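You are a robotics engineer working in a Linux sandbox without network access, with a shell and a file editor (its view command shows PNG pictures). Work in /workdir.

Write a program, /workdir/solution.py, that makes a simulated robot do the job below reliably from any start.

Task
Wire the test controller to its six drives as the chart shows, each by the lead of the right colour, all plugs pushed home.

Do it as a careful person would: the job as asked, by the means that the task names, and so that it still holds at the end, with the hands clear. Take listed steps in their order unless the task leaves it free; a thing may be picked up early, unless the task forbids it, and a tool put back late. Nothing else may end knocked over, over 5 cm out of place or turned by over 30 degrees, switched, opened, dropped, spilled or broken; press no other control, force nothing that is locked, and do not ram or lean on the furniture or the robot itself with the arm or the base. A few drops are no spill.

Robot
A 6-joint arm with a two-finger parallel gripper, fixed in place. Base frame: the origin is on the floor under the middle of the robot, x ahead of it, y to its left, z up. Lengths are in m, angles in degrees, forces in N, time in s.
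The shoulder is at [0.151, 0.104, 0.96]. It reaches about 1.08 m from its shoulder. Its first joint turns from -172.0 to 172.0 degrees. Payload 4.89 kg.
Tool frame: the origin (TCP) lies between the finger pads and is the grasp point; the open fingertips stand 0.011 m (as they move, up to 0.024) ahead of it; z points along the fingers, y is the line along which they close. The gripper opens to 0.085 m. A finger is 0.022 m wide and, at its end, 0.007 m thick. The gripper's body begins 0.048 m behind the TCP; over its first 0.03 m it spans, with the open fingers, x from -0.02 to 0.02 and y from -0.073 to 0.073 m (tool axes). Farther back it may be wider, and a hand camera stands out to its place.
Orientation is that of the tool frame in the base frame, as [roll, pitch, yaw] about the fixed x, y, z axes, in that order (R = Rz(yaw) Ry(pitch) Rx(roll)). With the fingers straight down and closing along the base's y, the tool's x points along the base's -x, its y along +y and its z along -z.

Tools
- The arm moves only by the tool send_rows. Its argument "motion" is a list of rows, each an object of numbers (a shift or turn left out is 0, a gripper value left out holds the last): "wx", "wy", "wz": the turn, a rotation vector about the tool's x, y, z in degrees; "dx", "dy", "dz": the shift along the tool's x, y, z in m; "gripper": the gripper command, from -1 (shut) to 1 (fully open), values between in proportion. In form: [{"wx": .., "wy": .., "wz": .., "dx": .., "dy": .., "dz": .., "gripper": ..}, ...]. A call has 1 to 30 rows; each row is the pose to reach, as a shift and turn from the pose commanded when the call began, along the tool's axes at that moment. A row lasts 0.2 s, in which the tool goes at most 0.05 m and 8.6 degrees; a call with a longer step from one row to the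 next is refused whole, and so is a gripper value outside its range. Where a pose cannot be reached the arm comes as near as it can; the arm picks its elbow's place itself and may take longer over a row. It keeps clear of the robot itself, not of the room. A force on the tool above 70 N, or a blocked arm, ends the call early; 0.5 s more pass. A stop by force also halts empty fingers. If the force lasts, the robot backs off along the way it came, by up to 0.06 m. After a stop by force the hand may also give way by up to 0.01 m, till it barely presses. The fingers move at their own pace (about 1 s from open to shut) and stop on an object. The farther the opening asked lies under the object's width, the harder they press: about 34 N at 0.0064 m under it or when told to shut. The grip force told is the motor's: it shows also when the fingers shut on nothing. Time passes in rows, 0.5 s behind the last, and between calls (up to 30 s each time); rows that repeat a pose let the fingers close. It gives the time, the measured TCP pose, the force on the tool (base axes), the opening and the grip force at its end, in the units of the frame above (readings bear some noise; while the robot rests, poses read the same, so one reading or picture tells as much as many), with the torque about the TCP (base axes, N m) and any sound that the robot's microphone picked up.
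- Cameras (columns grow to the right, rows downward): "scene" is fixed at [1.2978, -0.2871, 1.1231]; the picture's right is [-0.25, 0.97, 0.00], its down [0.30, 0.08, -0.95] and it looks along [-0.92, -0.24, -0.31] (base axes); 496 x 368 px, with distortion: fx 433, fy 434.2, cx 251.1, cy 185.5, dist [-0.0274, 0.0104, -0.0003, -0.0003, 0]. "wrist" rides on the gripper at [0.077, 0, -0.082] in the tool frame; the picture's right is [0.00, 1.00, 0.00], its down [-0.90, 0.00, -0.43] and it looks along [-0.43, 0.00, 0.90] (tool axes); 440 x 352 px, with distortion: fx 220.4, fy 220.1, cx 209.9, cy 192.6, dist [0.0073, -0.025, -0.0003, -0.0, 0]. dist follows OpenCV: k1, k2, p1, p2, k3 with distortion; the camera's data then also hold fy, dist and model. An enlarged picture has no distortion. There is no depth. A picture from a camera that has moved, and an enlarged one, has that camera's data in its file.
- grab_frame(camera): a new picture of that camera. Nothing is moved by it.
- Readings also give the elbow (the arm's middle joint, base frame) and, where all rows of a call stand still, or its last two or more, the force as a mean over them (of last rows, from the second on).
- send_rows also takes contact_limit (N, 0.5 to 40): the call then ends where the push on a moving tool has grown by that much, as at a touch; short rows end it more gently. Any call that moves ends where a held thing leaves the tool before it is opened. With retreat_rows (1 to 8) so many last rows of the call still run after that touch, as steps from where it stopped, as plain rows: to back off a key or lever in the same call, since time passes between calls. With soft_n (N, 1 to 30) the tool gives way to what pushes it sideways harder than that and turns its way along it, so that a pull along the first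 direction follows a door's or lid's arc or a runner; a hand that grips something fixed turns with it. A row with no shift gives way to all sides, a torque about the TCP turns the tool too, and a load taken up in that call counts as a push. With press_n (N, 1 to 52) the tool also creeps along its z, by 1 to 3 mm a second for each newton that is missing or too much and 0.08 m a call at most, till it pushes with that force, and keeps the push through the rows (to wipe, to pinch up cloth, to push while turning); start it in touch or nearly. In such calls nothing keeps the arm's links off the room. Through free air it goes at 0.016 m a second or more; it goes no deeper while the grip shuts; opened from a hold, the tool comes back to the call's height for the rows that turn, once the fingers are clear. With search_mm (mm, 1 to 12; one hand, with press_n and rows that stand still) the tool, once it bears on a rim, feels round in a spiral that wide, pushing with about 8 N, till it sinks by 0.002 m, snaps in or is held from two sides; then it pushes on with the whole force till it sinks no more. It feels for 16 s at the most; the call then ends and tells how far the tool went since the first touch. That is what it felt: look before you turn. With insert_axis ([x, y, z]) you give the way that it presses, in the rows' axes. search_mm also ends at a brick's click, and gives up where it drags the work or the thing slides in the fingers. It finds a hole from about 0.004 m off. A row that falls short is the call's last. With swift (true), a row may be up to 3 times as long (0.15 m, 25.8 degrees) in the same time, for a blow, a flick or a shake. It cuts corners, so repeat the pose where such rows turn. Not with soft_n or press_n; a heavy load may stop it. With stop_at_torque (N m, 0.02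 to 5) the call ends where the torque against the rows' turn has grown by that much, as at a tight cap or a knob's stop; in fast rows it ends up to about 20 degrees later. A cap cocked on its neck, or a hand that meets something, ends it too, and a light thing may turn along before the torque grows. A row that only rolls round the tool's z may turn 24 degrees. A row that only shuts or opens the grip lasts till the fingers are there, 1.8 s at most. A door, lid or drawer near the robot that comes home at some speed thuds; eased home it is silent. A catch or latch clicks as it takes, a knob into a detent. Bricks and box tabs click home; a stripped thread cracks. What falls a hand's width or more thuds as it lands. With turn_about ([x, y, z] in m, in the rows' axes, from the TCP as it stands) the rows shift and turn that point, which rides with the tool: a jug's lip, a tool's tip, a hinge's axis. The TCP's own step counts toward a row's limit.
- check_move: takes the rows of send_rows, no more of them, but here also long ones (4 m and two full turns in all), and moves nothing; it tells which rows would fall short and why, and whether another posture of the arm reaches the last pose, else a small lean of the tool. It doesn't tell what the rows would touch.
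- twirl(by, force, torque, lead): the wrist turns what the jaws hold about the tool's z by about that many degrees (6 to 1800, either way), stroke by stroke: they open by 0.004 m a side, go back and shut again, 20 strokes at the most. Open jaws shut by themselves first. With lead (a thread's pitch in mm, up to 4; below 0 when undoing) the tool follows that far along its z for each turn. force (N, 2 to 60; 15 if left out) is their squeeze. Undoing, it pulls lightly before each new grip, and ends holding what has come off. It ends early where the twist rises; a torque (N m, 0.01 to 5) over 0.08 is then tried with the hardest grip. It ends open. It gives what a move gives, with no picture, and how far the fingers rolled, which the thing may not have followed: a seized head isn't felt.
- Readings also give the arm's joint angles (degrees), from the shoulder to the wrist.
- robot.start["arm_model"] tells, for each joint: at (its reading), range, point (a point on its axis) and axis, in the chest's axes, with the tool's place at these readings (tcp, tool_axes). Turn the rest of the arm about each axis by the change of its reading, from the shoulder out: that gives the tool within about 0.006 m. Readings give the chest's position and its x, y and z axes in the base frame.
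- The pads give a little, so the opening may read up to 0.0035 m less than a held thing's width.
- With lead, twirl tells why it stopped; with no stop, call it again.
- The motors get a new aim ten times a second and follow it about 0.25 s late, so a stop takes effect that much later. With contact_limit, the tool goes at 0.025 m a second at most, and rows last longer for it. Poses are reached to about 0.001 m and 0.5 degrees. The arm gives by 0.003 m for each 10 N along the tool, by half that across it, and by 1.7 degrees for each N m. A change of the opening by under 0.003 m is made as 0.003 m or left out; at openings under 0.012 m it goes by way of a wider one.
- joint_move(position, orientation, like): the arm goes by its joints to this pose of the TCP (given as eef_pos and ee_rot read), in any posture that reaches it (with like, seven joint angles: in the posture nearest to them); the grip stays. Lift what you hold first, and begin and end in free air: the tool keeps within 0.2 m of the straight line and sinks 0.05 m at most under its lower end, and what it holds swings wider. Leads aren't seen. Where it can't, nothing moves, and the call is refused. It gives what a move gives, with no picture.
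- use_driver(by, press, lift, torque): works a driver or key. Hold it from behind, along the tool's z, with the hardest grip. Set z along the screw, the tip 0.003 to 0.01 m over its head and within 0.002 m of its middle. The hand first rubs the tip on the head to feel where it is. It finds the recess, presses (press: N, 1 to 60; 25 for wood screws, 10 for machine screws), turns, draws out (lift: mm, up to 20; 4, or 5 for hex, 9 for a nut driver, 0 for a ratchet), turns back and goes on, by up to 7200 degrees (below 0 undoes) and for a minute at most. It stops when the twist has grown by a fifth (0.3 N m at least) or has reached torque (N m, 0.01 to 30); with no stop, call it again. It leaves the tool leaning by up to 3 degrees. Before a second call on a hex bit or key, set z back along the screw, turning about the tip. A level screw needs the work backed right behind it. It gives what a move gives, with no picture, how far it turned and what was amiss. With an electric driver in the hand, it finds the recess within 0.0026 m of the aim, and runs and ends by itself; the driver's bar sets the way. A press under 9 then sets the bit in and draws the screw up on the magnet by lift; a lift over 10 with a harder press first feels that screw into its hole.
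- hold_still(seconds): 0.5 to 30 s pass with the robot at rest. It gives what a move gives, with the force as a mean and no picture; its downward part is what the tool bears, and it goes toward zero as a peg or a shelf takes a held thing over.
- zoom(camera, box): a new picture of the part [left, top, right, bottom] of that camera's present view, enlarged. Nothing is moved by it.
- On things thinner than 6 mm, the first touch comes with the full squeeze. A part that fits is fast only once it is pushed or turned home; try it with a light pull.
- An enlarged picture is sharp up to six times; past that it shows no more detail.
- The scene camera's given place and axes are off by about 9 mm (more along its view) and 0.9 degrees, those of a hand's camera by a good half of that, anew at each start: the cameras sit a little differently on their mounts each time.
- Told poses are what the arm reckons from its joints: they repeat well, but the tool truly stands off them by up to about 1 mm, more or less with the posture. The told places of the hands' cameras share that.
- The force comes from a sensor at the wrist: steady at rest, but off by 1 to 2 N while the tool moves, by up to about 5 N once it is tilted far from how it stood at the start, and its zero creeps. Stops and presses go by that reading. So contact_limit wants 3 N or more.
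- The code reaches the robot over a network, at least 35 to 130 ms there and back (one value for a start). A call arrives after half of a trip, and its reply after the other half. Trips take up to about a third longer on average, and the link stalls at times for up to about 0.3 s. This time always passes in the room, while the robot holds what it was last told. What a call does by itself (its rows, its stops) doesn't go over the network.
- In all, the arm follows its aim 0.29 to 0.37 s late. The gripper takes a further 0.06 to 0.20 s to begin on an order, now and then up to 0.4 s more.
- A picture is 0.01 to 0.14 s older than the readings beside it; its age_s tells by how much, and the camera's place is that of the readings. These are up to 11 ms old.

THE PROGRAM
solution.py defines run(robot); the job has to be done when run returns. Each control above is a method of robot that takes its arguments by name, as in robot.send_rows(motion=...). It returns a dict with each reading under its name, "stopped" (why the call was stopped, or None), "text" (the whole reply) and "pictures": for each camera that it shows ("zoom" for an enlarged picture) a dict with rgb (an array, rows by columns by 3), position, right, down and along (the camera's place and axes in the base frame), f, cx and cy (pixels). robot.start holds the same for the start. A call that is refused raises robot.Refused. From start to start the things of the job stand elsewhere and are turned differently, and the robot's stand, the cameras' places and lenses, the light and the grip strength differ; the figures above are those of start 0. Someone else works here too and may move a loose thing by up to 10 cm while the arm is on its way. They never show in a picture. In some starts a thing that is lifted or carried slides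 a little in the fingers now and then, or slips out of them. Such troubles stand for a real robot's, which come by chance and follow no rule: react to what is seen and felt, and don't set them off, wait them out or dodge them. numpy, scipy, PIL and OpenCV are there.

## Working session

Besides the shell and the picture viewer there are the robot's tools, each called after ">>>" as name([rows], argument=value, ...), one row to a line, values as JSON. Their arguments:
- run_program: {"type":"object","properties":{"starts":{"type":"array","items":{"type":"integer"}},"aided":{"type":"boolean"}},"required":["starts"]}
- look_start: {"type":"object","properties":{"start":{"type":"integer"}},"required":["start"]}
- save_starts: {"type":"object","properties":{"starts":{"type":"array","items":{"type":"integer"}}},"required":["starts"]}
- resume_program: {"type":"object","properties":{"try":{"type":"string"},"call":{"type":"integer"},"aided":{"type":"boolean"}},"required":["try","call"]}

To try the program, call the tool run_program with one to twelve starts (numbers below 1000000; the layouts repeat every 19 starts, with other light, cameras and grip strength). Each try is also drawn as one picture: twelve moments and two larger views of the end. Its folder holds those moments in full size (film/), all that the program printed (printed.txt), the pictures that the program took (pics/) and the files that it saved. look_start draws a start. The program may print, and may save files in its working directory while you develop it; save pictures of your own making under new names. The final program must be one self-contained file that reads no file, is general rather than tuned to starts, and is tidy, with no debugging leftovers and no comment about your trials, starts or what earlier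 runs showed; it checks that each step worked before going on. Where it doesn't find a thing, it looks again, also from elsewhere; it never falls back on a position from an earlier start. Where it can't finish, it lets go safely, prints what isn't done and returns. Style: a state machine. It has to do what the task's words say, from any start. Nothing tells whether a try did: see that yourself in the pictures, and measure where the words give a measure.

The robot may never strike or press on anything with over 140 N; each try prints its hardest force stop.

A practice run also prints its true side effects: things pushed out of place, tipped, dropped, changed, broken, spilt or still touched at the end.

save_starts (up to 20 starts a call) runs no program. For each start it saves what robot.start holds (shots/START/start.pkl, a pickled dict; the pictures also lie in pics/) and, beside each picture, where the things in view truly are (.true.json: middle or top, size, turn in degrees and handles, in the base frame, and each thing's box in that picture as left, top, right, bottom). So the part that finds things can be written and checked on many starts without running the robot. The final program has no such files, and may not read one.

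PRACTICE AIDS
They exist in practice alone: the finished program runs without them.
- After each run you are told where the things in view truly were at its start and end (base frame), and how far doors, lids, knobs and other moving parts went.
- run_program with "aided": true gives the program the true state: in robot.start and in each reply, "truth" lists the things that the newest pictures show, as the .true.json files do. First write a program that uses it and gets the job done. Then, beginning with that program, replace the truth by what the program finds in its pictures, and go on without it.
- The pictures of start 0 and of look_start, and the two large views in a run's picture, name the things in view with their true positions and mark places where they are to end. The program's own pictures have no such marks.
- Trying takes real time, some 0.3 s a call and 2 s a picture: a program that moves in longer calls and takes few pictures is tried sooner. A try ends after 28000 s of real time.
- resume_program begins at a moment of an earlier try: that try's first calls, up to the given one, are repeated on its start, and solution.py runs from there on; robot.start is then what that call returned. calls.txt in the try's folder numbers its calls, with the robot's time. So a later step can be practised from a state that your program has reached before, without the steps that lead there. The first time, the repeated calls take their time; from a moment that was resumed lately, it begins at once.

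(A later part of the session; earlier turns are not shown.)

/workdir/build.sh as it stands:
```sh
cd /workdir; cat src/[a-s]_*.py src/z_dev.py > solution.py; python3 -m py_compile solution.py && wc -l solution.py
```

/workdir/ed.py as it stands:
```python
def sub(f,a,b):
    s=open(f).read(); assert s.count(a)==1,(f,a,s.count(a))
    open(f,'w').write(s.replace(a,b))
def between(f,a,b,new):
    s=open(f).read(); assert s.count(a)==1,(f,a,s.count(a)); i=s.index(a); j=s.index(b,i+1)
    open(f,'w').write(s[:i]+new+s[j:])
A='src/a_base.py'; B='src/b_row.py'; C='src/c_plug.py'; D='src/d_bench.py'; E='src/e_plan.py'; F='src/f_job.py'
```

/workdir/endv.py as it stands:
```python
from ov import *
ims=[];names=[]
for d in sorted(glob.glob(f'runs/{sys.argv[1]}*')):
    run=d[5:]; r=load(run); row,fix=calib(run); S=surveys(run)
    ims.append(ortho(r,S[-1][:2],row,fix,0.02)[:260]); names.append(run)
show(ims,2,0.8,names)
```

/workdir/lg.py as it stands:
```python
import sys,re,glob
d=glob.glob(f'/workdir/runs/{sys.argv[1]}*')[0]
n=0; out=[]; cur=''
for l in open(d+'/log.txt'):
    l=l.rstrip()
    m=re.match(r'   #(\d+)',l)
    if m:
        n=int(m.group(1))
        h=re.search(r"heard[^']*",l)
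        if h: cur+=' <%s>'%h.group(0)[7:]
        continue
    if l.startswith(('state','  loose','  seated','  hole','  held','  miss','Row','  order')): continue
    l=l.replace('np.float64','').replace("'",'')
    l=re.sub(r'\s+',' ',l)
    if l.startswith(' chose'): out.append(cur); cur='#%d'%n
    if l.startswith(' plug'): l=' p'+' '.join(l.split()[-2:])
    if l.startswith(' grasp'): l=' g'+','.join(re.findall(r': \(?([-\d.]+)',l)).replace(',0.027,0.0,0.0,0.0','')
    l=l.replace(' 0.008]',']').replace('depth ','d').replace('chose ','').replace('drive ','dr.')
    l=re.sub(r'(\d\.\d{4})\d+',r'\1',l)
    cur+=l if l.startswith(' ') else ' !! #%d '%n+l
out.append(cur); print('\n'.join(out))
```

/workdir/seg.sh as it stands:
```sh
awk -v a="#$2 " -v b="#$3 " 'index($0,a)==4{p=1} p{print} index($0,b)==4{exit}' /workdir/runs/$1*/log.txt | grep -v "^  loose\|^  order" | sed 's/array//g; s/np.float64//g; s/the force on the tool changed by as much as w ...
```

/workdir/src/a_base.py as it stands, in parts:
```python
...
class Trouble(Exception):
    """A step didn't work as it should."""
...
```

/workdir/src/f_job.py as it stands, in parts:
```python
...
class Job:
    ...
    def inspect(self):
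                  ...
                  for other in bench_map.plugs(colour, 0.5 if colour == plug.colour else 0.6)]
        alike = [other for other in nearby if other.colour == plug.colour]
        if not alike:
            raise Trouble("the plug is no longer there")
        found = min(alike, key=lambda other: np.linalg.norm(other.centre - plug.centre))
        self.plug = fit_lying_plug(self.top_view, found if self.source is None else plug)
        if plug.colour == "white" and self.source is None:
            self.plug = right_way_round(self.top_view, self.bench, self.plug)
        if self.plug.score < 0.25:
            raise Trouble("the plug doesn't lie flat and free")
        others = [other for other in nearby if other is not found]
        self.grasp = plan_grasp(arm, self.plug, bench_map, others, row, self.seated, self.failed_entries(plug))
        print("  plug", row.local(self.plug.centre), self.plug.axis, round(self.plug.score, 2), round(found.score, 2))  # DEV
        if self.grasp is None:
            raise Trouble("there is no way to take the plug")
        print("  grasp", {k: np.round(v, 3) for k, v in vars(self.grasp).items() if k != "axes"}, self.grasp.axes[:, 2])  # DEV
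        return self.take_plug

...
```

View /workdir/tmp/v.png

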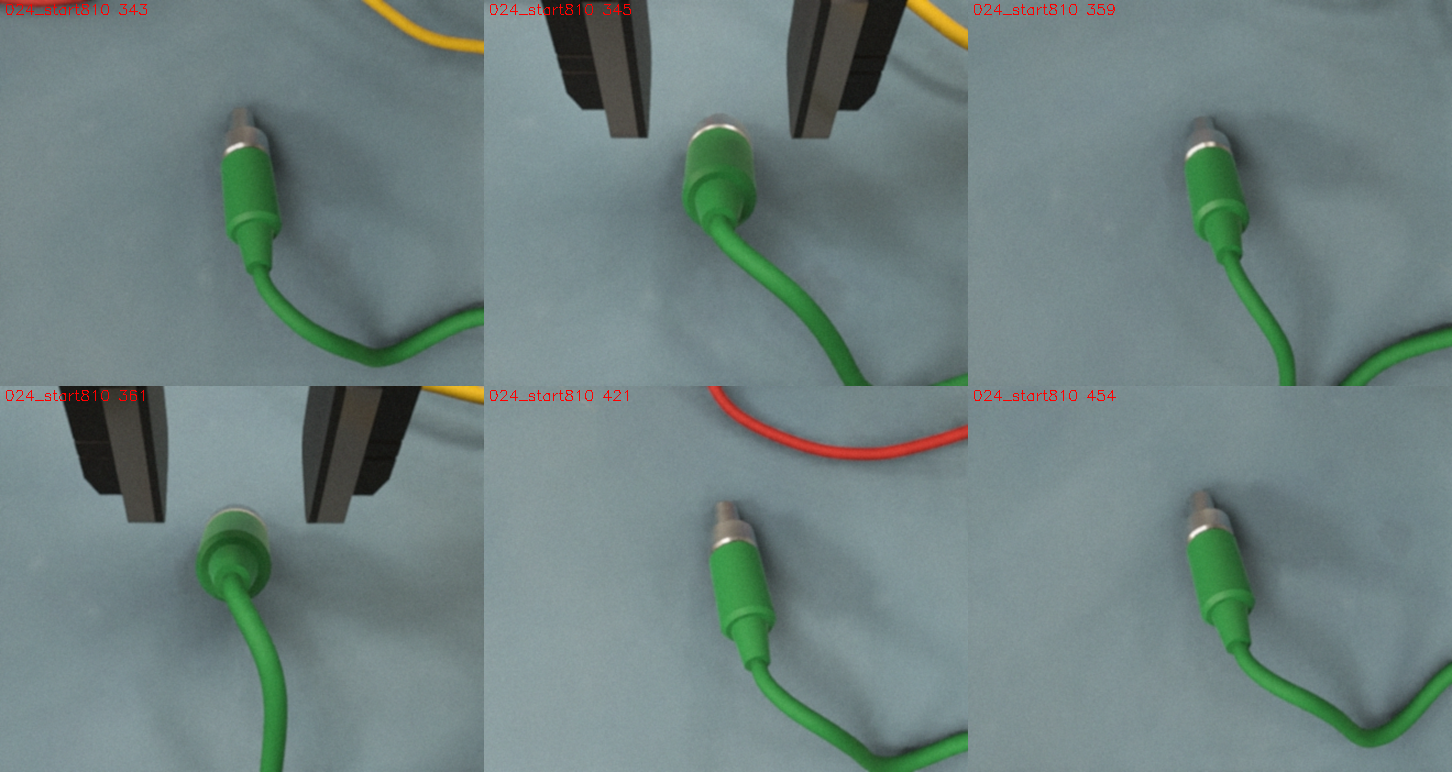

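```bash
cd /workdir && cat > e61.py <<'EOF'
from ed import *
sub(F,'''        if self.plug.score < 0.25:
            raise Trouble("the plug doesn't lie flat and free")
''','''        if self.plug.score < (0.25 if found.score > 0.75 else 0.45):
            raise Trouble("what was taken for a plug hasn't its outline")
''')
EOF
python3 e61.py && bash build.sh && mkdir -p bak/v25 && cp -r src bak/v25/
```

```text
2057 solution.py
```

>>> run_program(starts=[1141,1142,1143,1144,1146,1147,1150,1151,1152,1154,1156,1157])

```text
start 1141: the program ran to its end; ended at 690 s after 330 calls; force stops 0; side effects: none; picture: runs/028_start1141/film.png
truly, at the start (base frame, m): red lead middle [0.595, -0.468, 0.743]; red plug middle [0.572, -0.583, 0.748], turned 143.0 degrees; red plug middle [0.53, -0.552, 0.748], turned 144.0 degrees; green lead middle [0.113, -0.485, 0.745]; green plug middle [0.19, -0.571, 0.748], turned -152.0 degrees; green plug middle [0.142, -0.593, 0.748], turned -151.0 degrees; yellow lead middle [0.424, -0.491, 0.743]; yellow plug middle [0.467, -0.595, 0.748], turned -171.0 degrees; yellow plug middle [0.416, -0.604, 0.748], turned -171.0 degrees; orange lead middle [0.039, -0.441, 0.744]; orange plug middle [0.087, -0.543, 0.748], turned -170.0 degrees; orange plug middle [0.038, -0.555, 0.748], turned -168.0 degrees; purple lead middle [0.668, -0.404, 0.743]; purple plug middle [0.683, -0.516, 0.748], turned 174.0 degrees; purple plug middle [0.631, -0.511, 0.748], turned 174.0 degrees; white lead middle [0.344, -0.457, 0.743]
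truly, at the end (base frame, m): red lead middle [0.618, -0.57, 0.761]; red plug middle [0.75, -0.655, 0.776], turned 180.0 degrees; red plug middle [0.493, -0.655, 0.776], turned 180.0 degrees; green lead middle [0.533, -0.573, 0.758]; green plug middle [0.665, -0.654, 0.776], turned -180.0 degrees; green plug middle [0.403, -0.655, 0.776], turned 180.0 degrees; yellow lead middle [0.446, -0.576, 0.757]; yellow plug middle [0.313, -0.655, 0.776], turned 180.0 degrees; orange lead middle [0.313, -0.574, 0.765]; orange plug middle [0.18, -0.655, 0.776], turned 0.0 degrees; orange plug middle [0.447, -0.655, 0.775], turned 1.0 degrees; purple lead middle [0.226, -0.573, 0.761]; purple plug middle [0.357, -0.655, 0.776], turned -180.0 degrees; purple plug middle [0.095, -0.655, 0.776], turned 180.0 degrees; white lead middle [0.137, -0.572, 0.758]; white plug middle [0.267, -0.655, 0.777], turned -179.0 degrees
real 1411 s; filled 12 home 12 picks 14 troubles 0 t 690.4

start 1142: the program ran to its end; ended at 727 s after 344 calls; force stops 0; side effects: none; picture: runs/028_start1142/film.png
truly, at the start (base frame, m): red lead middle [0.69, -0.461, 0.743]; red plug middle [0.695, -0.577, 0.748], turned 165.0 degrees; red plug middle [0.644, -0.563, 0.748], turned 165.0 degrees; green lead middle [0.319, -0.434, 0.743]; green plug middle [0.333, -0.547, 0.748], turned 174.0 degrees; green plug middle [0.282, -0.541, 0.748], turned 174.0 degrees; yellow lead middle [0.597, -0.452, 0.747]; yellow plug middle [0.62, -0.561, 0.748], turned 18.0 degrees; yellow plug middle [0.552, -0.545, 0.748], turned -32.0 degrees; orange lead middle [0.143, -0.409, 0.743]; orange plug middle [0.197, -0.509, 0.748], turned -165.0 degrees; orange plug middle [0.147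, -0.522, 0.748], turned -165.0 degrees; purple lead middle [0.768, -0.357, 0.74]; purple plug middle [0.774, -0.47, 0.748], turned 170.0 degrees; purple plug middle [0.723, -0.461, 0.748], turned 170.0 degrees; white lead middle [0.469, -0.475, 0.743]
truly, at the end (base frame, m): red lead middle [0.72, -0.571, 0.758]; red plug middle [0.85, -0.654, 0.776], turned -180.0 degrees; red plug middle [0.593, -0.655, 0.776], turned 180.0 degrees; green lead middle [0.634, -0.572, 0.762]; green plug middle [0.765, -0.654, 0.776], turned -179.0 degrees; green plug middle [0.503, -0.655, 0.776], turned 180.0 degrees; yellow lead middle [0.546, -0.576, 0.761]; yellow plug middle [0.413, -0.655, 0.776], turned 0.0 degrees; yellow plug middle [0.68, -0.655, 0.776], turned 0.0 degrees; orange lead middle [0.414, -0.575, 0.759]; orange plug middle [0.547, -0.655, 0.775], turned -179.0 degrees; orange plug middle [0.28, -0.655, 0.776], turned 180.0 degrees; purple lead middle [0.327, -0.573, 0.762]; purple plug middle [0.457, -0.655, 0.776], turned -180.0 degrees; purple plug middle [0.195, -0.655, 0.777], turned 179.0 degrees; white lead middle [0.238, -0.572, 0.758]
real 1483 s; filled 12 home 12 picks 14 troubles 1 t 727.4

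start 1143: the program ran to its end; ended at 713 s after 346 calls; force stops 0; side effects: none; picture: runs/028_start1143/film.png
truly, at the start (base frame, m): red lead middle [0.625, -0.354, 0.744]; red plug middle [0.615, -0.467, 0.748], turned 165.0 degrees; red plug middle [0.576, -0.455, 0.748], turned 168.0 degrees; green lead middle [0.193, -0.455, 0.743]; green plug middle [0.266, -0.538, 0.748], turned -153.0 degrees; green plug middle [0.223, -0.567, 0.748], turned -155.0 degrees; yellow lead middle [0.445, -0.43, 0.743]; yellow plug middle [0.51, -0.526, 0.748], turned -156.0 degrees; yellow plug middle [0.461, -0.54, 0.748], turned -159.0 degrees; orange lead middle [0.108, -0.462, 0.748]; orange plug middle [0.146, -0.567, 0.748], turned 25.0 degrees; orange plug middle [0.101, -0.565, 0.748], turned -11.0 degrees; purple lead middle [0.7, -0.352, 0.744]; purple plug middle [0.76, -0.448, 0.748], turned -160.0 degrees; purple plug middle [0.71, -0.466, 0.748], turned -163.0 degrees; white lead middle [0.358, -0.401, 0.743]
truly, at the end (base frame, m): red lead middle [0.672, -0.521, 0.758]; red plug middle [0.8, -0.605, 0.776], turned -179.0 degrees; green lead middle [0.583, -0.522, 0.763]; green plug middle [0.715, -0.605, 0.776], turned -180.0 degrees; green plug middle [0.453, -0.605, 0.776], turned 180.0 degrees; yellow lead middle [0.496, -0.526, 0.757]; yellow plug middle [0.63, -0.605, 0.776], turned -180.0 degrees; yellow plug middle [0.363, -0.605, 0.776], turned 179.0 degrees; orange lead middle [0.363, -0.526, 0.76]; orange plug middle [0.23, -0.605, 0.776], turned -1.0 degrees; purple lead middle [0.276, -0.523, 0.76]; purple plug middle [0.407, -0.605, 0.776], turned -180.0 degrees; purple plug middle [0.145, -0.605,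 0.776], turned 180.0 degrees; white lead middle [0.182, -0.536, 0.756]; white plug middle [0.317, -0.604, 0.777], turned -179.0 degrees; white plug middle [0.06, -0.605, 0.776], turned 180.0 degrees
real 1432 s; filled 12 home 12 picks 15 troubles 1 t 713.3

start 1144: the program ran to its end; ended at 744 s after 357 calls; force stops 0; side effects: none; picture: runs/028_start1144/film.png
truly, at the start (base frame, m): red lead middle [0.499, -0.342, 0.743]; red plug middle [0.569, -0.432, 0.748], turned -155.0 degrees; red plug middle [0.522, -0.454, 0.748], turned -155.0 degrees; green lead middle [0.225, -0.365, 0.745]; green plug middle [0.226, -0.479, 0.748], turned 169.0 degrees; green plug middle [0.176, -0.468, 0.748], turned 168.0 degrees; yellow lead middle [0.404, -0.407, 0.743]; yellow plug middle [0.443, -0.513, 0.748], turned -173.0 degrees; yellow plug middle [0.392, -0.52, 0.748], turned -173.0 degrees; orange lead middle [0.028, -0.358, 0.743]; orange plug middle [0.116, -0.43, 0.748], turned -143.0 degrees; orange plug middle [0.074, -0.461, 0.748], turned -143.0 degrees; purple lead middle [0.605, -0.404, 0.743]; purple plug middle [0.684, -0.486, 0.748], turned -150.0 degrees; purple plug middle [0.639, -0.512, 0.748], turned -150.0 degrees; white lead middle [0.291, -0.35, 0.745]
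truly, at the end (base frame, m): red lead middle [0.62, -0.471, 0.758]; red plug middle [0.75, -0.555, 0.776], turned 180.0 degrees; red plug middle [0.493, -0.555, 0.776], turned 180.0 degrees; green lead middle [0.532, -0.473, 0.759]; green plug middle [0.665, -0.555, 0.776], turned -180.0 degrees; green plug middle [0.402, -0.555, 0.776], turned -180.0 degrees; yellow lead middle [0.446, -0.476, 0.759]; yellow plug middle [0.58, -0.555, 0.776], turned -180.0 degrees; yellow plug middle [0.313, -0.555, 0.776], turned 180.0 degrees; orange lead middle [0.314, -0.474, 0.765]; orange plug middle [0.447, -0.555, 0.776], turned -180.0 degrees; orange plug middle [0.18, -0.555, 0.776], turned -180.0 degrees; purple lead middle [0.226, -0.474, 0.757]; purple plug middle [0.357, -0.555, 0.776], turned -179.0 degrees; purple plug middle [0.095, -0.555, 0.776], turned 180.0 degrees; white lead middle [0.139, -0.471, 0.761]
real 1421 s; filled 12 home 12 picks 16 troubles 0 t 744.2

start 1146: the program ran to its end; ended at 695 s after 327 calls; force stops 0; side effects: none; picture: runs/028_start1146/film.png
truly, at the start (base frame, m): red lead middle [0.469, -0.317, 0.743]; red plug middle [0.525, -0.417, 0.748], turned -164.0 degrees; red plug middle [0.475, -0.431, 0.748], turned -164.0 degrees; green lead middle [0.142, -0.349, 0.743]; green plug middle [0.178, -0.457, 0.748], turned -175.0 degrees; green plug middle [0.126, -0.462, 0.748], turned -175.0 degrees; yellow lead middle [0.351, -0.391, 0.743]; yellow plug middle [0.385, -0.5, 0.748], turned -176.0 degrees; yellow plug middle [0.333, -0.503, 0.748], turned -176.0 degrees; orange lead middle [0.01, -0.309, 0.743]; orange plug middle [0.057, -0.412, 0.748], turned -169.0 degrees; orange plug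 middle [0.006, -0.422, 0.748], turned -169.0 degrees; purple lead middle [0.662, -0.395, 0.743]; purple plug middle [0.652, -0.508, 0.748], turned 161.0 degrees; purple plug middle [0.603, -0.491, 0.748], turned 161.0 degrees; white lead middle [0.224, -0.399, 0.743]
truly, at the end (base frame, m): red lead middle [0.572, -0.471, 0.757]; red plug middle [0.7, -0.555, 0.776], turned -180.0 degrees; red plug middle [0.443, -0.555, 0.776], turned 180.0 degrees; green lead middle [0.484, -0.473, 0.759]; green plug middle [0.615, -0.555, 0.776], turned -180.0 degrees; green plug middle [0.353, -0.555, 0.776], turned 180.0 degrees; yellow lead middle [0.396, -0.476, 0.758]; yellow plug middle [0.53, -0.555, 0.776], turned -180.0 degrees; yellow plug middle [0.263, -0.555, 0.776], turned 180.0 degrees; orange lead middle [0.264, -0.475, 0.761]; orange plug middle [0.397, -0.555, 0.776], turned -180.0 degrees; orange plug middle [0.13, -0.555, 0.776], turned 180.0 degrees; purple lead middle [0.176, -0.473, 0.76]; purple plug middle [0.307, -0.555, 0.776], turned 180.0 degrees; purple plug middle [0.045, -0.555, 0.776], turned 180.0 degrees; white lead middle [0.087, -0.472, 0.758]
real 1280 s; filled 12 home 12 picks 14 troubles 0 t 694.9

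start 1147: the program ran to its end; ended at 674 s after 316 calls; force stops 0; side effects: none; picture: runs/028_start1147/film.png
truly, at the start (base frame, m): red lead middle [0.229, 0.652, 0.742]; red plug middle [0.343, 0.647, 0.748], turned -105.0 degrees; red plug middle [0.33, 0.599, 0.748], turned -103.0 degrees; green lead middle [0.292, 0.336, 0.743]; green plug middle [0.399, 0.374, 0.748], turned -83.0 degrees; green plug middle [0.405, 0.323, 0.748], turned -83.0 degrees; yellow lead middle [0.34, 0.557, 0.743]; yellow plug middle [0.45, 0.586, 0.748], turned -89.0 degrees; yellow plug middle [0.451, 0.534, 0.748], turned -89.0 degrees; orange lead middle [0.267, 0.193, 0.743]; orange plug middle [0.364, 0.253, 0.748], turned -71.0 degrees; orange plug middle [0.38, 0.204, 0.748], turned -71.0 degrees; purple lead middle [0.343, 0.879, 0.743]; purple plug middle [0.455, 0.899, 0.748], turned -93.0 degrees; purple plug middle [0.452, 0.847, 0.748], turned -93.0 degrees; white lead middle [0.314, 0.476, 0.743]
truly, at the end (base frame, m): red lead middle [0.42, 0.771, 0.759]; red plug middle [0.505, 0.9, 0.776], turned -90.0 degrees; green lead middle [0.423, 0.683, 0.757]; green plug middle [0.505, 0.815, 0.776], turned -89.0 degrees; green plug middle [0.505, 0.553, 0.776], turned -90.0 degrees; yellow lead middle [0.426, 0.596, 0.755]; orange lead middle [0.451, 0.467, 0.77]; orange plug middle [0.505, 0.597, 0.776], turned -89.0 degrees; purple lead middle [0.423, 0.376, 0.761]; purple plug middle [0.505, 0.245, 0.776], turned -90.0 degrees; white plug middle [0.505, 0.16, 0.776], turned -90.0 degrees
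real 1426 s; filled 12 home 12 picks 13 troubles 0 t 674.4

start 1150: the program ran to its end; ended at 686 s after 341 calls; force stops 0; side effects: none; picture: runs/028_start1150/film.png
truly, at the start (base frame, m): red lead middle [0.521, -0.433, 0.743]; red plug middle [0.56, -0.54, 0.748], turned -173.0 degrees; red plug middle [0.508, -0.546, 0.748], turned -173.0 degrees; green lead middle [0.144, -0.456, 0.743]; green plug middle [0.172, -0.566, 0.748], turned -179.0 degrees; green plug middle [0.12, -0.567, 0.748], turned -179.0 degrees; yellow lead middle [0.419, -0.468, 0.743]; yellow plug middle [0.406, -0.58, 0.748], turned 160.0 degrees; yellow plug middle [0.357, -0.563, 0.748], turned 160.0 degrees; orange lead middle [0.08, -0.404, 0.743]; orange plug middle [0.078, -0.517, 0.748], turned 166.0 degrees; orange plug middle [0.028, -0.504, 0.748], turned 166.0 degrees; purple lead middle [0.647, -0.453, 0.743]; purple plug middle [0.653, -0.567, 0.748], turned 170.0 degrees; purple plug middle [0.602, -0.557, 0.748], turned 170.0 degrees; white lead middle [0.231, -0.501, 0.743]
truly, at the end (base frame, m): red lead middle [0.572, -0.571, 0.758]; red plug middle [0.7, -0.655, 0.776], turned -180.0 degrees; red plug middle [0.443, -0.655, 0.776], turned 180.0 degrees; green lead middle [0.484, -0.572, 0.759]; green plug middle [0.615, -0.655, 0.776], turned -180.0 degrees; green plug middle [0.353, -0.655, 0.776], turned 180.0 degrees; yellow lead middle [0.396, -0.576, 0.758]; yellow plug middle [0.53, -0.655, 0.776], turned -180.0 degrees; yellow plug middle [0.263, -0.655, 0.776], turned 180.0 degrees; orange lead middle [0.264, -0.575, 0.761]; orange plug middle [0.397, -0.655, 0.776], turned -180.0 degrees; orange plug middle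 [0.13, -0.655, 0.776], turned 180.0 degrees; purple lead middle [0.176, -0.574, 0.758]; purple plug middle [0.307, -0.655, 0.776], turned -180.0 degrees; purple plug middle [0.045, -0.655, 0.776], turned 180.0 degrees; white lead middle [0.087, -0.571, 0.757]
real 1346 s; filled 12 home 12 picks 13 troubles 0 t 685.5

start 1151: the program ran to its end; ended at 741 s after 357 calls; force stops 0; side effects: none; picture: runs/028_start1151/film.png
truly, at the start (base frame, m): red lead middle [0.496, -0.462, 0.743]; red plug middle [0.544, -0.566, 0.748], turned -164.0 degrees; red plug middle [0.503, -0.572, 0.748], turned -163.0 degrees; green lead middle [0.14, -0.398, 0.745]; green plug middle [0.137, -0.519, 0.748], turned 167.0 degrees; green plug middle [0.092, -0.491, 0.748], turned 172.0 degrees; yellow lead middle [0.415, -0.417, 0.743]; yellow plug middle [0.43, -0.529, 0.748], turned 174.0 degrees; yellow plug middle [0.379, -0.524, 0.748], turned 174.0 degrees; orange lead middle [0.071, -0.394, 0.744]; orange plug middle [0.041, -0.493, 0.748], turned 146.0 degrees; orange plug middle [-0.009, -0.485, 0.748], turned 149.0 degrees; purple lead middle [0.605, -0.44, 0.743]; purple plug middle [0.684, -0.518, 0.748], turned -146.0 degrees; purple plug middle [0.643, -0.548, 0.748], turned -151.0 degrees; white lead middle [0.248, -0.393, 0.743]
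truly, at the end (base frame, m): red lead middle [0.571, -0.521, 0.757]; red plug middle [0.7, -0.605, 0.776], turned -180.0 degrees; red plug middle [0.443, -0.605, 0.776], turned 180.0 degrees; green lead middle [0.484, -0.523, 0.759]; green plug middle [0.615, -0.605, 0.776], turned -180.0 degrees; green plug middle [0.353, -0.605, 0.776], turned -180.0 degrees; yellow lead middle [0.396, -0.525, 0.758]; yellow plug middle [0.53, -0.604, 0.775], turned 180.0 degrees; yellow plug middle [0.263, -0.605, 0.776], turned 180.0 degrees; orange lead middle [0.263, -0.524, 0.763]; orange plug middle [0.398, -0.605, 0.776], turned 180.0 degrees; orange plug middle [0.13, -0.605, 0.776], turned 180.0 degrees; purple lead middle [0.177, -0.523, 0.758]; purple plug middle [0.307, -0.605, 0.775], turned 180.0 degrees; purple plug middle [0.045, -0.605, 0.776], turned 179.0 degrees; white lead middle [0.085, -0.519, 0.761]
real 1447 s; filled 12 home 12 picks 15 troubles 0 t 740.6

start 1152: the program ran to its end; ended at 757 s after 360 calls; force stops 0; side effects: none; picture: runs/028_start1152/film.png
truly, at the start (base frame, m): red lead middle [0.555, -0.37, 0.743]; red plug middle [0.612, -0.468, 0.748], turned -163.0 degrees; red plug middle [0.562, -0.484, 0.748], turned -163.0 degrees; green lead middle [0.202, -0.357, 0.745]; green plug middle [0.278, -0.441, 0.748], turned -150.0 degrees; green plug middle [0.234, -0.466, 0.748], turned -152.0 degrees; yellow lead middle [0.476, -0.365, 0.743]; yellow plug middle [0.496, -0.477, 0.748], turned 177.0 degrees; yellow plug middle [0.444, -0.474, 0.748], turned 177.0 degrees; orange lead middle [0.146, -0.386, 0.745]; orange plug middle [0.112, -0.496, 0.748], turned 149.0 degrees; orange plug middle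 [0.069, -0.468, 0.748], turned 149.0 degrees; purple lead middle [0.751, -0.38, 0.743]; purple plug middle [0.799, -0.483, 0.748], turned -168.0 degrees; purple plug middle [0.748, -0.493, 0.748], turned -168.0 degrees; white lead middle [0.332, -0.348, 0.743]
truly, at the end (base frame, m): red lead middle [0.671, -0.471, 0.758]; red plug middle [0.8, -0.555, 0.776], turned -180.0 degrees; red plug middle [0.543, -0.555, 0.776], turned 180.0 degrees; green lead middle [0.584, -0.473, 0.762]; green plug middle [0.715, -0.555, 0.776], turned 0.0 degrees; yellow lead middle [0.496, -0.476, 0.759]; yellow plug middle [0.63, -0.555, 0.776], turned -180.0 degrees; orange lead middle [0.365, -0.475, 0.76]; orange plug middle [0.497, -0.555, 0.776], turned -180.0 degrees; orange plug middle [0.23, -0.555, 0.776], turned 180.0 degrees; purple lead middle [0.274, -0.476, 0.758]; purple plug middle [0.145, -0.555, 0.776], turned 180.0 degrees; white lead middle [0.187, -0.472, 0.756]; white plug middle [0.06, -0.555, 0.776], turned 180.0 degrees
real 1515 s; filled 12 home 12 picks 15 troubles 1 t 756.9

start 1154: the program ran to its end; ended at 639 s after 325 calls; force stops 0; side effects: none; picture: runs/028_start1154/film.png
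truly, at the start (base frame, m): red lead middle [0.689, -0.392, 0.743]; red plug middle [0.715, -0.503, 0.748], turned 180.0 degrees; red plug middle [0.663, -0.502, 0.748], turned 180.0 degrees; green lead middle [0.215, -0.449, 0.746]; green plug middle [0.289, -0.533, 0.748], turned -150.0 degrees; green plug middle [0.244, -0.559, 0.748], turned -150.0 degrees; yellow lead middle [0.577, -0.409, 0.743]; yellow plug middle [0.547, -0.519, 0.748], turned 151.0 degrees; yellow plug middle [0.502, -0.494, 0.748], turned 151.0 degrees; orange lead middle [0.264, -0.342, 0.743]; orange plug middle [0.289, -0.452, 0.748], turned 179.0 degrees; orange plug middle [0.237, -0.451, 0.748], turned 179.0 degrees; purple lead middle [0.791, -0.363, 0.743]; purple plug middle [0.808, -0.475, 0.748], turned 175.0 degrees; purple plug middle [0.756, -0.471, 0.748], turned 175.0 degrees; white lead middle [0.387, -0.445, 0.743]
truly, at the end (base frame, m): red lead middle [0.721, -0.521, 0.757]; red plug middle [0.85, -0.605, 0.776], turned 180.0 degrees; red plug middle [0.593, -0.605, 0.776], turned 180.0 degrees; green lead middle [0.633, -0.522, 0.759]; green plug middle [0.765, -0.605, 0.776], turned -180.0 degrees; green plug middle [0.503, -0.605, 0.776], turned 180.0 degrees; yellow lead middle [0.546, -0.526, 0.758]; yellow plug middle [0.68, -0.605, 0.776], turned -180.0 degrees; yellow plug middle [0.413, -0.605, 0.776], turned 180.0 degrees; orange lead middle [0.413, -0.525, 0.761]; orange plug middle [0.548, -0.605, 0.776], turned 180.0 degrees; orange plug middle [0.28, -0.605, 0.776], turned 180.0 degrees; purple lead middle [0.328, -0.523, 0.761]; purple plug middle [0.458, -0.605, 0.776], turned 180.0 degrees; purple plug middle [0.195, -0.605, 0.776], turned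 180.0 degrees; white lead middle [0.237, -0.522, 0.757]
real 1258 s; filled 12 home 12 picks 12 troubles 0 t 639.0

start 1156: the program ran to its end; ended at 783 s after 369 calls; force stops 0; side effects: none; picture: runs/028_start1156/film.png
truly, at the start (base frame, m): red lead middle [0.567, -0.493, 0.743]; red plug middle [0.601, -0.601, 0.748], turned -175.0 degrees; red plug middle [0.549, -0.605, 0.748], turned -175.0 degrees; green lead middle [0.233, -0.502, 0.743]; green plug middle [0.227, -0.615, 0.748], turned 164.0 degrees; green plug middle [0.177, -0.601, 0.748], turned 164.0 degrees; yellow lead middle [0.429, -0.495, 0.745]; yellow plug middle [0.474, -0.597, 0.748], turned -169.0 degrees; yellow plug middle [0.424, -0.61, 0.748], turned -170.0 degrees; orange lead middle [0.021, -0.498, 0.743]; orange plug middle [0.07, -0.601, 0.748], turned -168.0 degrees; orange plug middle [0.019, -0.611, 0.748], turned -168.0 degrees; purple lead middle [0.792, -0.509, 0.743]; purple plug middle [0.769, -0.62, 0.748], turned 154.0 degrees; purple plug middle [0.722, -0.598, 0.748], turned 155.0 degrees; white lead middle [0.385, -0.482, 0.745]
truly, at the end (base frame, m): red lead middle [0.623, -0.571, 0.758]; red plug middle [0.75, -0.655, 0.776], turned -180.0 degrees; green lead middle [0.535, -0.572, 0.76]; green plug middle [0.665, -0.655, 0.776], turned -180.0 degrees; green plug middle [0.403, -0.655, 0.776], turned 180.0 degrees; yellow lead middle [0.446, -0.577, 0.761]; yellow plug middle [0.313, -0.655, 0.776], turned 0.0 degrees; yellow plug middle [0.58, -0.655, 0.776], turned 0.0 degrees; orange lead middle [0.314, -0.575, 0.761]; orange plug middle [0.18, -0.655, 0.776], turned 180.0 degrees; purple lead middle [0.223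, -0.576, 0.759]; purple plug middle [0.358, -0.655, 0.776], turned -180.0 degrees; purple plug middle [0.095, -0.655, 0.776], turned 179.0 degrees; white lead middle [0.137, -0.572, 0.756]; white plug middle [0.267, -0.655, 0.776], turned -179.0 degrees; white plug middle [0.01, -0.655, 0.776], turned 179.0 degrees
real 1594 s; filled 12 home 12 picks 15 troubles 1 t 782.8

start 1157: the program ran to its end; ended at 694 s after 334 calls; force stops 0; side effects: none; picture: runs/028_start1157/film.png
truly, at the start (base frame, m): red lead middle [0.516, -0.34, 0.743]; red plug middle [0.576, -0.437, 0.748], turned -161.0 degrees; red plug middle [0.527, -0.453, 0.748], turned -161.0 degrees; green lead middle [0.174, -0.38, 0.746]; green plug middle [0.238, -0.476, 0.748], turned -158.0 degrees; green plug middle [0.194, -0.489, 0.748], turned -157.0 degrees; yellow lead middle [0.369, -0.362, 0.743]; yellow plug middle [0.435, -0.457, 0.748], turned -156.0 degrees; yellow plug middle [0.39, -0.471, 0.748], turned -157.0 degrees; orange lead middle [0.091, -0.354, 0.746]; orange plug middle [0.063, -0.461, 0.748], turned 152.0 degrees; orange plug middle [0.014, -0.44, 0.748], turned 153.0 degrees; purple lead middle [0.604, -0.369, 0.743]; purple plug middle [0.675, -0.458, 0.748], turned -155.0 degrees; purple plug middle [0.627, -0.48, 0.748], turned -155.0 degrees; white lead middle [0.327, -0.404, 0.749]
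truly, at the end (base frame, m): red lead middle [0.621, -0.471, 0.758]; red plug middle [0.75, -0.555, 0.776], turned -180.0 degrees; red plug middle [0.493, -0.555, 0.776], turned 180.0 degrees; green lead middle [0.534, -0.472, 0.761]; green plug middle [0.665, -0.555, 0.776], turned -180.0 degrees; green plug middle [0.402, -0.555, 0.776], turned -180.0 degrees; yellow lead middle [0.447, -0.476, 0.758]; yellow plug middle [0.58, -0.555, 0.776], turned -180.0 degrees; yellow plug middle [0.313, -0.555, 0.776], turned 180.0 degrees; orange lead middle [0.314, -0.475, 0.765]; orange plug middle [0.18, -0.555, 0.776], turned 0.0 degrees; orange plug middle [0.447, -0.555, 0.776], turned 0.0 degrees; purple lead middle [0.224, -0.475, 0.762]; purple plug middle [0.357, -0.555, 0.776], turned -180.0 degrees; purple plug middle [0.095, -0.555, 0.776], turned 180.0 degrees; white lead middle [0.14, -0.471, 0.76]
real 1370 s; filled 12 home 12 picks 14 troubles 0 t 694.4
```

```bash
cd /workdir && python3 endv.py 028; for r in runs/028_*; do echo $r $(python3 lg.py $(basename $r) | grep -o "!! #[0-9]* [a-z_]*: [^0-9]*\|<thud>\|hooked\|caught\|standing out" | tr '\n' ';'); done
```

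```text
runs/028_start1141
runs/028_start1142 !! #186 line_up: a pose of the plug is out of reach aside [;
runs/028_start1143 !! #232 take_plug: the fingers land on something curl -;
runs/028_start1144
runs/028_start1146
runs/028_start1147
runs/028_start1150 standing out;
runs/028_start1151 caught;
runs/028_start1152 !! #135 line_up: the plug sits badly in the fingers aside [-;
runs/028_start1154 standing out;
runs/028_start1156 !! #150 back_out: the plug doesnt go home aside [-;
runs/028_start1157
```

View /workdir/tmp/v.png

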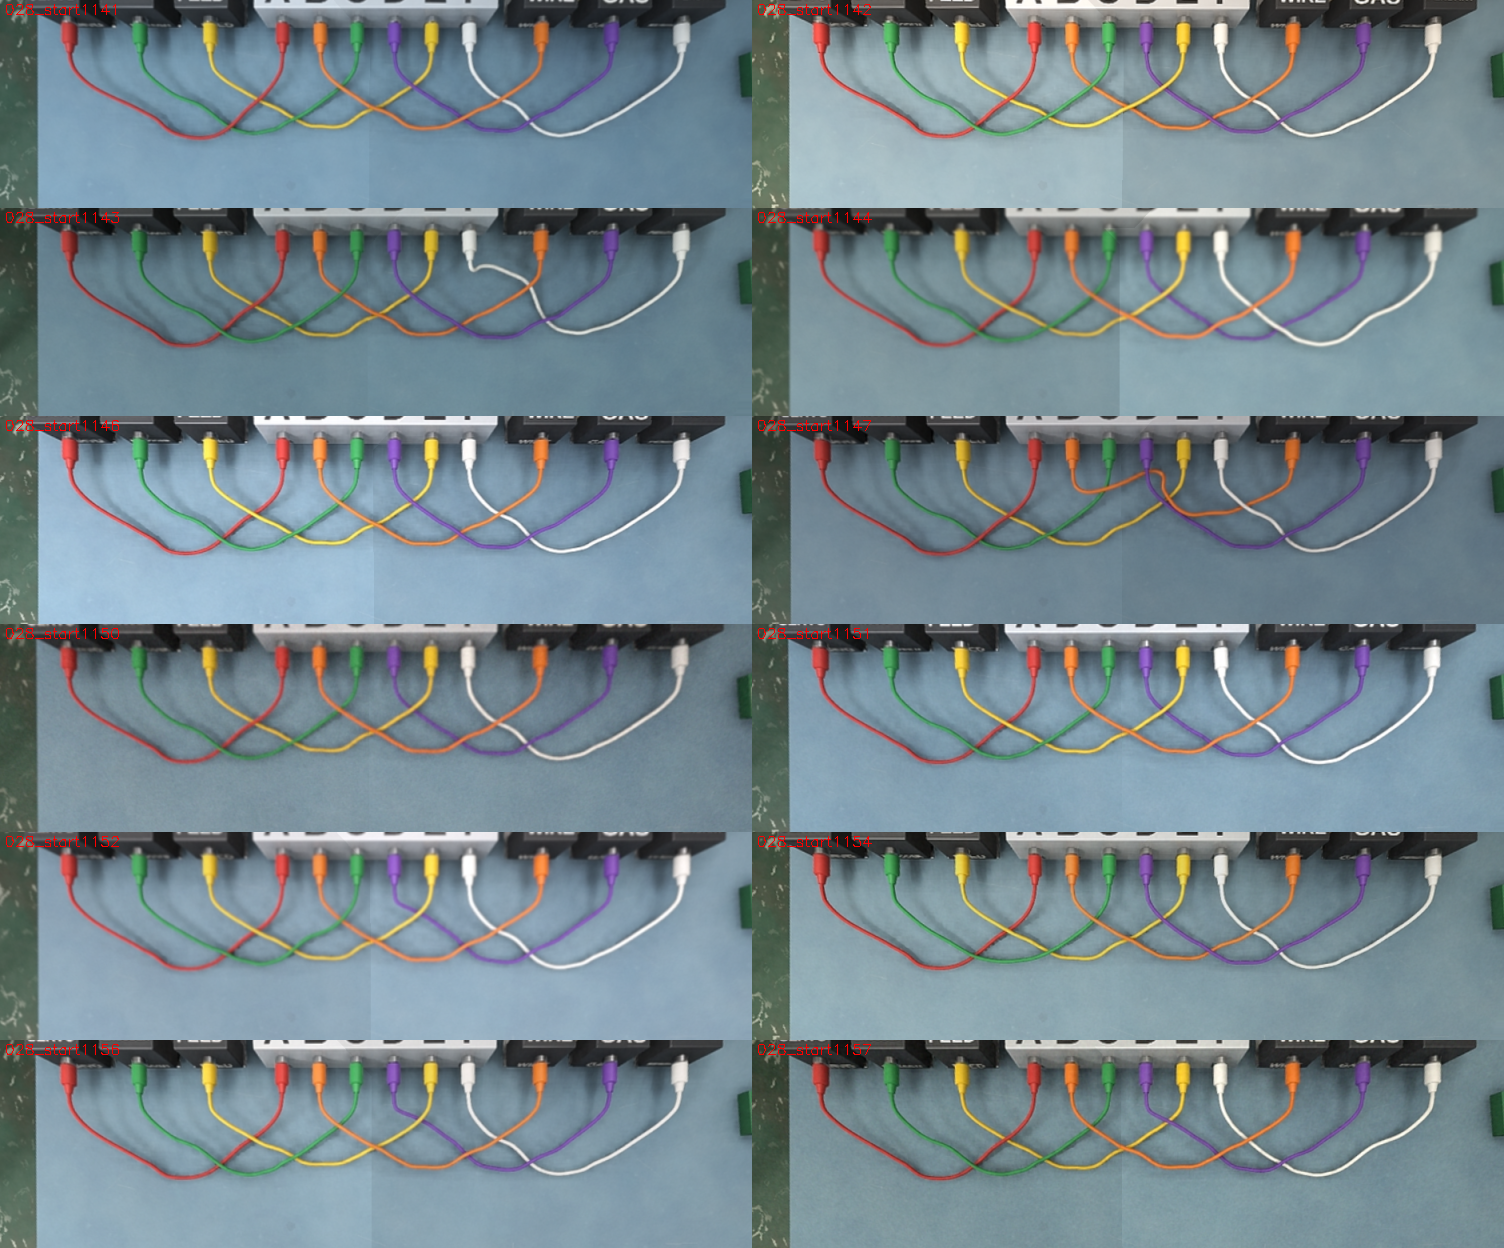

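```bash
cd /workdir && bash seg.sh 028_start1156 122 152 190 | grep -v "^state\|zoom"; bash seg.sh 028_start1142 178 188 190 | grep -v "^state\|zoom"
```

```text
   #122 t=260.9 send n=1  p=[0.3052, -0.5324, 0.7733] r=[-180.0, 12.1, 161.2] F=[-0.7, -0.9, 0.8] gap=0.0264  
   #123 t=262.5 send n=1  p=[0.3052, -0.5325, 0.7737] r=[179.9, 12.6, 161.1] F=[-0.4, -0.07, 0.94] gap=0.0156  
  held (([0.0003, 0.0001, 0.0193]), ([-0.998 ,  0.    ,  0.0627])) 0.94 was (([0.0003, 0.0002, 0.0193]), ([-0.998 ,  0.    ,  0.0627])) seen [0.0016 0.0001 0.0192] [-0.992  -0.0034  0.1262]
   #125 t=269.4 send n=16 {'contact_limit': 7} p=[0.3581, -0.5792, 0.8538] r=[-179.9, 3.8, 90.0] F=[-0.4, 0.1, 0.0] gap=0.0156  
   #126 t=271.0 send n=4  p=[0.3572, -0.6197, 0.8539] r=[-179.9, 3.8, 90.0] F=[-0.2, -0.2, 0.0] gap=0.0156  
   #127 t=274.1 send n=6 {'contact_limit': 4.5} p=[0.3573, -0.6194, 0.7959] r=[-180.0, 3.3, 90.0] F=[0.1, -0.5, -0.7] gap=0.0156  
  held (([0.0003, 0.0001, 0.0193]), ([-0.998 ,  0.    ,  0.0627])) 0.99 was (([0.0003, 0.0001, 0.0193]), ([-0.998 ,  0.    ,  0.0627])) seen [0.001  0.0001 0.02  ] [-0.9931  0.0002  0.1172]
  hole [-0.     -0.      0.0006]
   #129 t=275.6 send n=3  p=[0.3581, -0.6323, 0.7957] r=[-179.9, 3.8, 90.1] F=[0.0, 0.2, -0.6] gap=0.0156  
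  miss [-0.0007 -0.0042 -0.0005]
   #130 t=277.6 send n=14 {'contact_limit': 12} p=[0.3581, -0.6367, 0.7958] r=[-179.8, 3.2, 90.2] F=[0.1, 0.8, -0.6] gap=0.0156 row 7: LIMIT 
  depth 0.0
   #131 t=283.7 send n=3 {'press_n': 20, 'search_mm': 4} p=[0.3581, -0.644, 0.8002] r=[-179.7, 1.6, 90.0] F=[-0.21, 7.73, 0.61] gap=0.0156 row 3: it sank and bears again, or is held from two
  searched, depth 0.0068
   #132 t=285.4 send n=10 {'contact_limit': 18} p=[0.358, -0.6442, 0.7999] r=[-179.8, 1.3, 90.0] F=[0.1, 1.6, -1.2] gap=0.0156 row 5: LIMIT 
  depth 0.0069
   #133 t=287.5 send n=10 {'contact_limit': 28} p=[0.3581, -0.647, 0.7988] r=[-179.7, 0.9, 89.9] F=[0.5, -0.1, -1.1] gap=0.0156 row 8: LIMIT 
  depth 0.0095
   #134 t=289.9 send n=8  p=[0.3586, -0.6209, 0.7998] r=[-179.6, 1.7, 90.0] F=[0.2, -1.1, 0.1] gap=0.0156  
  backed out
  held (([0.0003, 0.0001, 0.0202]), ([-0.9996,  0.    ,  0.0269])) 0.98 was (([0.0003, 0.0001, 0.0193]), ([-0.998 ,  0.    ,  0.0627])) seen [0.0016 0.0001 0.0201] [-0.9959  0.0021  0.0905]
  slid [-0.   0.   0.9] -2
  hole [0.0001 0.     0.0005]
   #136 t=291.1 send n=2  p=[0.3577, -0.6198, 0.7965] r=[179.9, 1.9, 90.0] F=[-0.5, -0.1, 0.3] gap=0.0156  
  held (([0.0001, 0.0001, 0.0204]), ([-0.9997,  0.    ,  0.0248])) 0.98 was (([0.0003, 0.0001, 0.0202]), ([-0.9996,  0.    ,  0.0269])) seen [0.0015 0.0001 0.0203] [-0.9961  0.0029  0.0884]
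  slid [-0.2  0.   1.1] -2
  hole [0.     0.     0.0006]
   #138 t=292.6 send n=3  p=[0.3576, -0.6326, 0.7967] r=[-179.8, 1.3, 90.0] F=[0.2, -0.4, 0.1] gap=0.0156  
  miss [-0.     -0.0045 -0.0003]
   #139 t=294.6 send n=14 {'contact_limit': 12} p=[0.3579, -0.6385, 0.7961] r=[-179.6, 1.0, 90.2] F=[0.2, 0.9, -0.5] gap=0.0156 row 7: LIMIT 
  depth 0.0013
   #140 t=300.9 send n=3 {'press_n': 20, 'search_mm': 4} p=[0.358, -0.6451, 0.8004] r=[179.8, -0.7, 89.4] F=[-0.32, 7.74, 0.32] gap=0.0156 row 3: it sank and bears again, or is held from two
  searched, depth 0.0072
   #141 t=302.5 send n=11 {'contact_limit': 18} p=[0.3581, -0.6453, 0.8006] r=[180.0, -1.2, 89.5] F=[0.4, 1.3, -0.6] gap=0.0156 row 5: LIMIT 
  depth 0.0072
   #142 t=304.5 send n=11 {'contact_limit': 28} p=[0.358, -0.6456, 0.8005] r=[179.8, -1.5, 89.4] F=[0.0, 2.1, 1.4] gap=0.0156 row 7: LIMIT 
  depth 0.0074
   #143 t=306.8 send n=8  p=[0.3584, -0.6221, 0.7997] r=[-179.9, -0.8, 89.5] F=[-0.4, -0.7, 0.1] gap=0.0156  
  backed out
  held (([0.0001, 0.0001, 0.0206]), ([-0.9999,  0.    ,  0.0128])) 0.98 was (([0.0001, 0.0001, 0.0204]), ([-0.9997,  0.    ,  0.0248])) seen [0.0014 0.0001 0.0205] [-0.9971  0.0016  0.0764]
  slid [-0.2  0.   1.3] -3
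  hole [0.0003 0.     0.0007]
   #145 t=308.3 send n=3  p=[0.3573, -0.6324, 0.797] r=[179.9, 1.0, 89.9] F=[0.0, -0.4, 0.0] gap=0.0156  
  miss [ 0.0006 -0.0048 -0.0006]
   #146 t=310.3 send n=14 {'contact_limit': 12} p=[0.3574, -0.6388, 0.7965] r=[-180.0, 0.8, 89.9] F=[0.4, 1.0, -0.3] gap=0.0156 row 7: LIMIT 
  depth 0.0016
   #147 t=316.3 send n=3 {'press_n': 20, 'search_mm': 4} p=[0.3575, -0.6451, 0.8002] r=[179.7, -0.9, 90.0] F=[-0.51, 7.33, 0.64] gap=0.0156 row 3: it sank and bears again, or is held from tw
  searched, depth 0.0072
   #148 t=317.9 send n=11 {'contact_limit': 18} p=[0.3576, -0.6452, 0.8003] r=[-179.9, -1.2, 90.0] F=[0.2, 0.7, -0.6] gap=0.0156 row 5: LIMIT 
  depth 0.0072
   #149 t=319.9 send n=11 {'contact_limit': 28} p=[0.3576, -0.6456, 0.8003] r=[179.9, -1.3, 90.0] F=[-0.2, 2.4, 1.0] gap=0.0156 row 7: LIMIT 
  depth 0.0076
   #150 t=322.3 send n=8  p=[0.3582, -0.6218, 0.7996] r=[-180.0, -0.8, 90.0] F=[-0.2, -0.7, -0.9] gap=0.0156  
back_out: the plug doesn't go home
   #151 t=323.8 send n=4  p=[0.3581, -0.6028, 0.7993] r=[-180.0, -0.8, 90.0] F=[0.3, -0.7, 0.0] gap=0.0156  
  aside [-0.0408  0.2098  0.008 ]
   #152 t=330.6 send n=9 {'contact_limit': 7} p=[0.3392, -0.4594, 0.7992] r=[179.8, 0.5, 90.1] F=[-0.4, -0.9, -0.2] gap=0.0156  
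   #178 t=376.7 send n=9 {'contact_limit': 4} p=[0.6966, -0.5731, 0.7639] r=[-180.0, 0.3, 74.6] F=[0.1, 0.8, 1.5] gap=0.0264  
   #179 t=378.0 send n=1  p=[0.6968, -0.5732, 0.7643] r=[-180.0, -0.2, 74.6] F=[0.86, 0.33, 1.77] gap=0.0159  
  held (([-0.0001,  0.0001,  0.0165]), ([-1.    ,  0.    , -0.0035])) 0.97 was (([-0.0001,  0.0002,  0.0165]), ([-1.    ,  0.    , -0.0035])) seen [0.0015 0.0001 0.0153] [-1.     -0.0065 -0.
   #181 t=394.9 send n=21 {'contact_limit': 7} p=[0.6913, -0.5486, 1.1648] r=[164.0, -0.1, 89.8] F=[1.5, 0.6, -0.6] gap=0.0152  
   #182 t=396.3 send n=3  p=[0.7402, -0.5253, 1.1654] r=[160.1, -0.1, 89.8] F=[0.7, 0.6, 0.2] gap=0.0152  
   #183 t=401.3 send n=19  p=[0.8441, -0.6064, 0.8499] r=[151.8, -0.1, 90.3] F=[1.3, -0.1, 1.0] gap=0.0152  
   #184 t=402.7 send n=3  p=[0.8416, -0.6217, 0.8483] r=[148.2, -0.2, 89.8] F=[0.4, 1.6, 0.5] gap=0.0152  
   #185 t=405.9 send n=6 {'contact_limit': 4.5} p=[0.8406, -0.6211, 0.7886] r=[139.9, -0.3, 90.1] F=[1.1, 0.5, 0.6] gap=0.0152  
  held (([-0.0006,  0.0001,  0.0171]), ([-0.9967,  0.    , -0.0806])) 0.98 was (([-0.0001,  0.0001,  0.0165]), ([-1.    ,  0.    , -0.0035])) seen [0.001  0.0001 0.0159] [-0.9967 -0.0015 -0.
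  slid [-0.5  0.   0.6] -4
  hole [-0.0002  0.      0.0008]
line_up: a pose of the plug is out of reach
   #187 t=407.6 send n=4  p=[0.841, -0.6028, 0.7884] r=[139.9, -0.3, 90.1] F=[0.8, 0.1, 0.7] gap=0.0152  
  aside [0.3603 0.0788 0.008 ]
   #188 t=409.4 send n=4 {'contact_limit': 7} p=[0.8335, -0.5925, 0.7914] r=[156.0, -4.1, 91.9] F=[1.0, 1.7, 0.2] gap=0.0152  
```

```bash
cd /workdir && for r in runs/02[0-8]_*; do [ -f $r/log.txt ] && grep -q "backed out" $r/log.txt && python3 lg.py $(basename $r) | grep "backed" | sed "s|^|$(basename $r) |" | cut -c1-330; done; grep -c "searched" runs/02[2-8]_*/log.txt | awk -F: '{s+=$2} END {print s" searches in "NR" runs"}'
```

```text
020_start496 #58 white [-0.162 0.22] -> F p0.68 0.97 g0.415,0.027,-0.008,-0.008,0.0 p0.6 0.44 d0.0052 d0.0067 d0.0077 backed out slid [ 0.3 0.1 -0.3] -3 d0.0063 d0.0074 <snap> d0.0117 curl 1.0
020_start506 #256 purple [-0.032 0.185] -> D p0.85 0.97 g0.0 p0.87 0.94 slid [ 4.2 -0. -3.6] 12 slid [ 3.7 -0. -2.8] 10 d0.0021 searched, d0.0022 d0.0169 d0.0171 backed out unclear hold 0.44 False !! #276 line_up: the plug sits badly in the fingers aside [-0.04 0.21]
020_start511 #80 yellow [0.053 0.115] -> dr.E [-0.09 0.19] p0.85 0.99 g0.0 p0.89 0.96 slid [-1.6 0.1 0.7] 0 slid [-3.1 0.4 1.8] 1 d0.0071 d0.0099 d0.0148 backed out slid [-5.5 -0.2 2.5] 0 unclear hold 0.58 True !! #103 line_up: the plug sits badly in the fingers aside [0.22 0.07] curl -1.0
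021_start501 #99 green [0.19 0.145] -> dr.C p0.83 0.99 g0.0 p0.89 0.95 d0.0027 searched, d0.0084 d0.0084 d0.0091 backed out d0.0087 <snap> d0.0128 curl -1.0
021_start614 #289 purple [-0.055 0.17] -> D p0.86 0.98 g0.0 p0.86 0.9 slid [ 4.4 0.2 -4.7] 12 slid [ 3.8 0.2 -3.6] 11 d0.0018 searched, d0.002 d0.0146 d0.0153 backed out unclear hold 0.47 False !! #310 line_up: the plug sits badly in the fingers aside [-0.04 0.21] trapped purple
022_start717 #41 red [0.278 0.105] -> dr.A p0.68 0.98 g1.049,0.027,0.012,0.0,0.0 p0.75 0.89 d0.005 d0.0059 d0.0082 backed out slid [-1.5 0.1 2. ] -2 d0.0096 <snap> d0.0138 curl 1.0
022_start717 #175 white [-0.165 0.175] -> F p0.62 1.0 g0.0 p0.89 0.88 d0.0014 searched, d0.0079 d0.0078 d0.0101 backed out d0.0014 <snap> searched, d0.0113 d0.0114 curl -1.0
025_start929 #139 orange [0.012 0.263] -> B [-0.21 0.2] p0.85 0.93 g0.262 p0.85 0.85 d0.0003 searched, d0.0062 d0.0062 d0.0063 backed out d0.008 <snap> d0.0107
026_start1036 #143 purple [-0.127 0.195] -> D p0.93 0.99 g0.293,0.027,0.004,0.0,0.0 p0.82 0.77 d0.002 searched, d0.0076 d0.0075 d0.0089 backed out slid [ 0.4 -0.1 0.7] -3 d0.0078 d0.0083 <snap> d0.0134 curl -1.0
028_start1142 #57 white [-0.164 0.137] -> F p0.76 0.96 g1.352,0.027,0.016,0.0,0.0 p0.8 0.77 d0.0019 searched, d0.0077 d0.0077 d0.0078 backed out d0.0079 <snap> d0.0115 curl 1.0
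028_start1147 #226 purple [-0.046 0.135] -> D p0.84 0.98 g0.248 p0.87 0.95 d0.0047 d0.0055 d0.0073 backed out slid [-0.5 -0.8 0.8] -4 slid [-0.8 -0.8 1.1] -5 d0.0076 <snap> d0.0124 curl 1.0
028_start1151 #102 purple [-0.085 0.177] -> D p0.9 0.99 g0.0 p0.93 0.99 d0.0053 d0.0062 d0.0073 backed out d0.0056 d0.0061 d0.0091 backed out d0.006 d0.0068 <snap> d0.0109 curl 1.0
028_start1156 #115 purple [-0.073 0.134] -> D p0.83 1.0 g0.37 p0.93 0.95 touch -0.0024 d0.0 searched, d0.0068 d0.0069 d0.0095 backed out slid [-0. 0. 0.9] -2 slid [-0.2 0. 1.1] -2 d0.0013 searched, d0.0072 d0.0072 d0.0074 backed out slid [-0.2 0. 1.3] -3 d0.0016 searched, d0.0072 d0.0072 d0.0076 !! #150 back_out: the plug doesnt
41 searches in 73 runs
```

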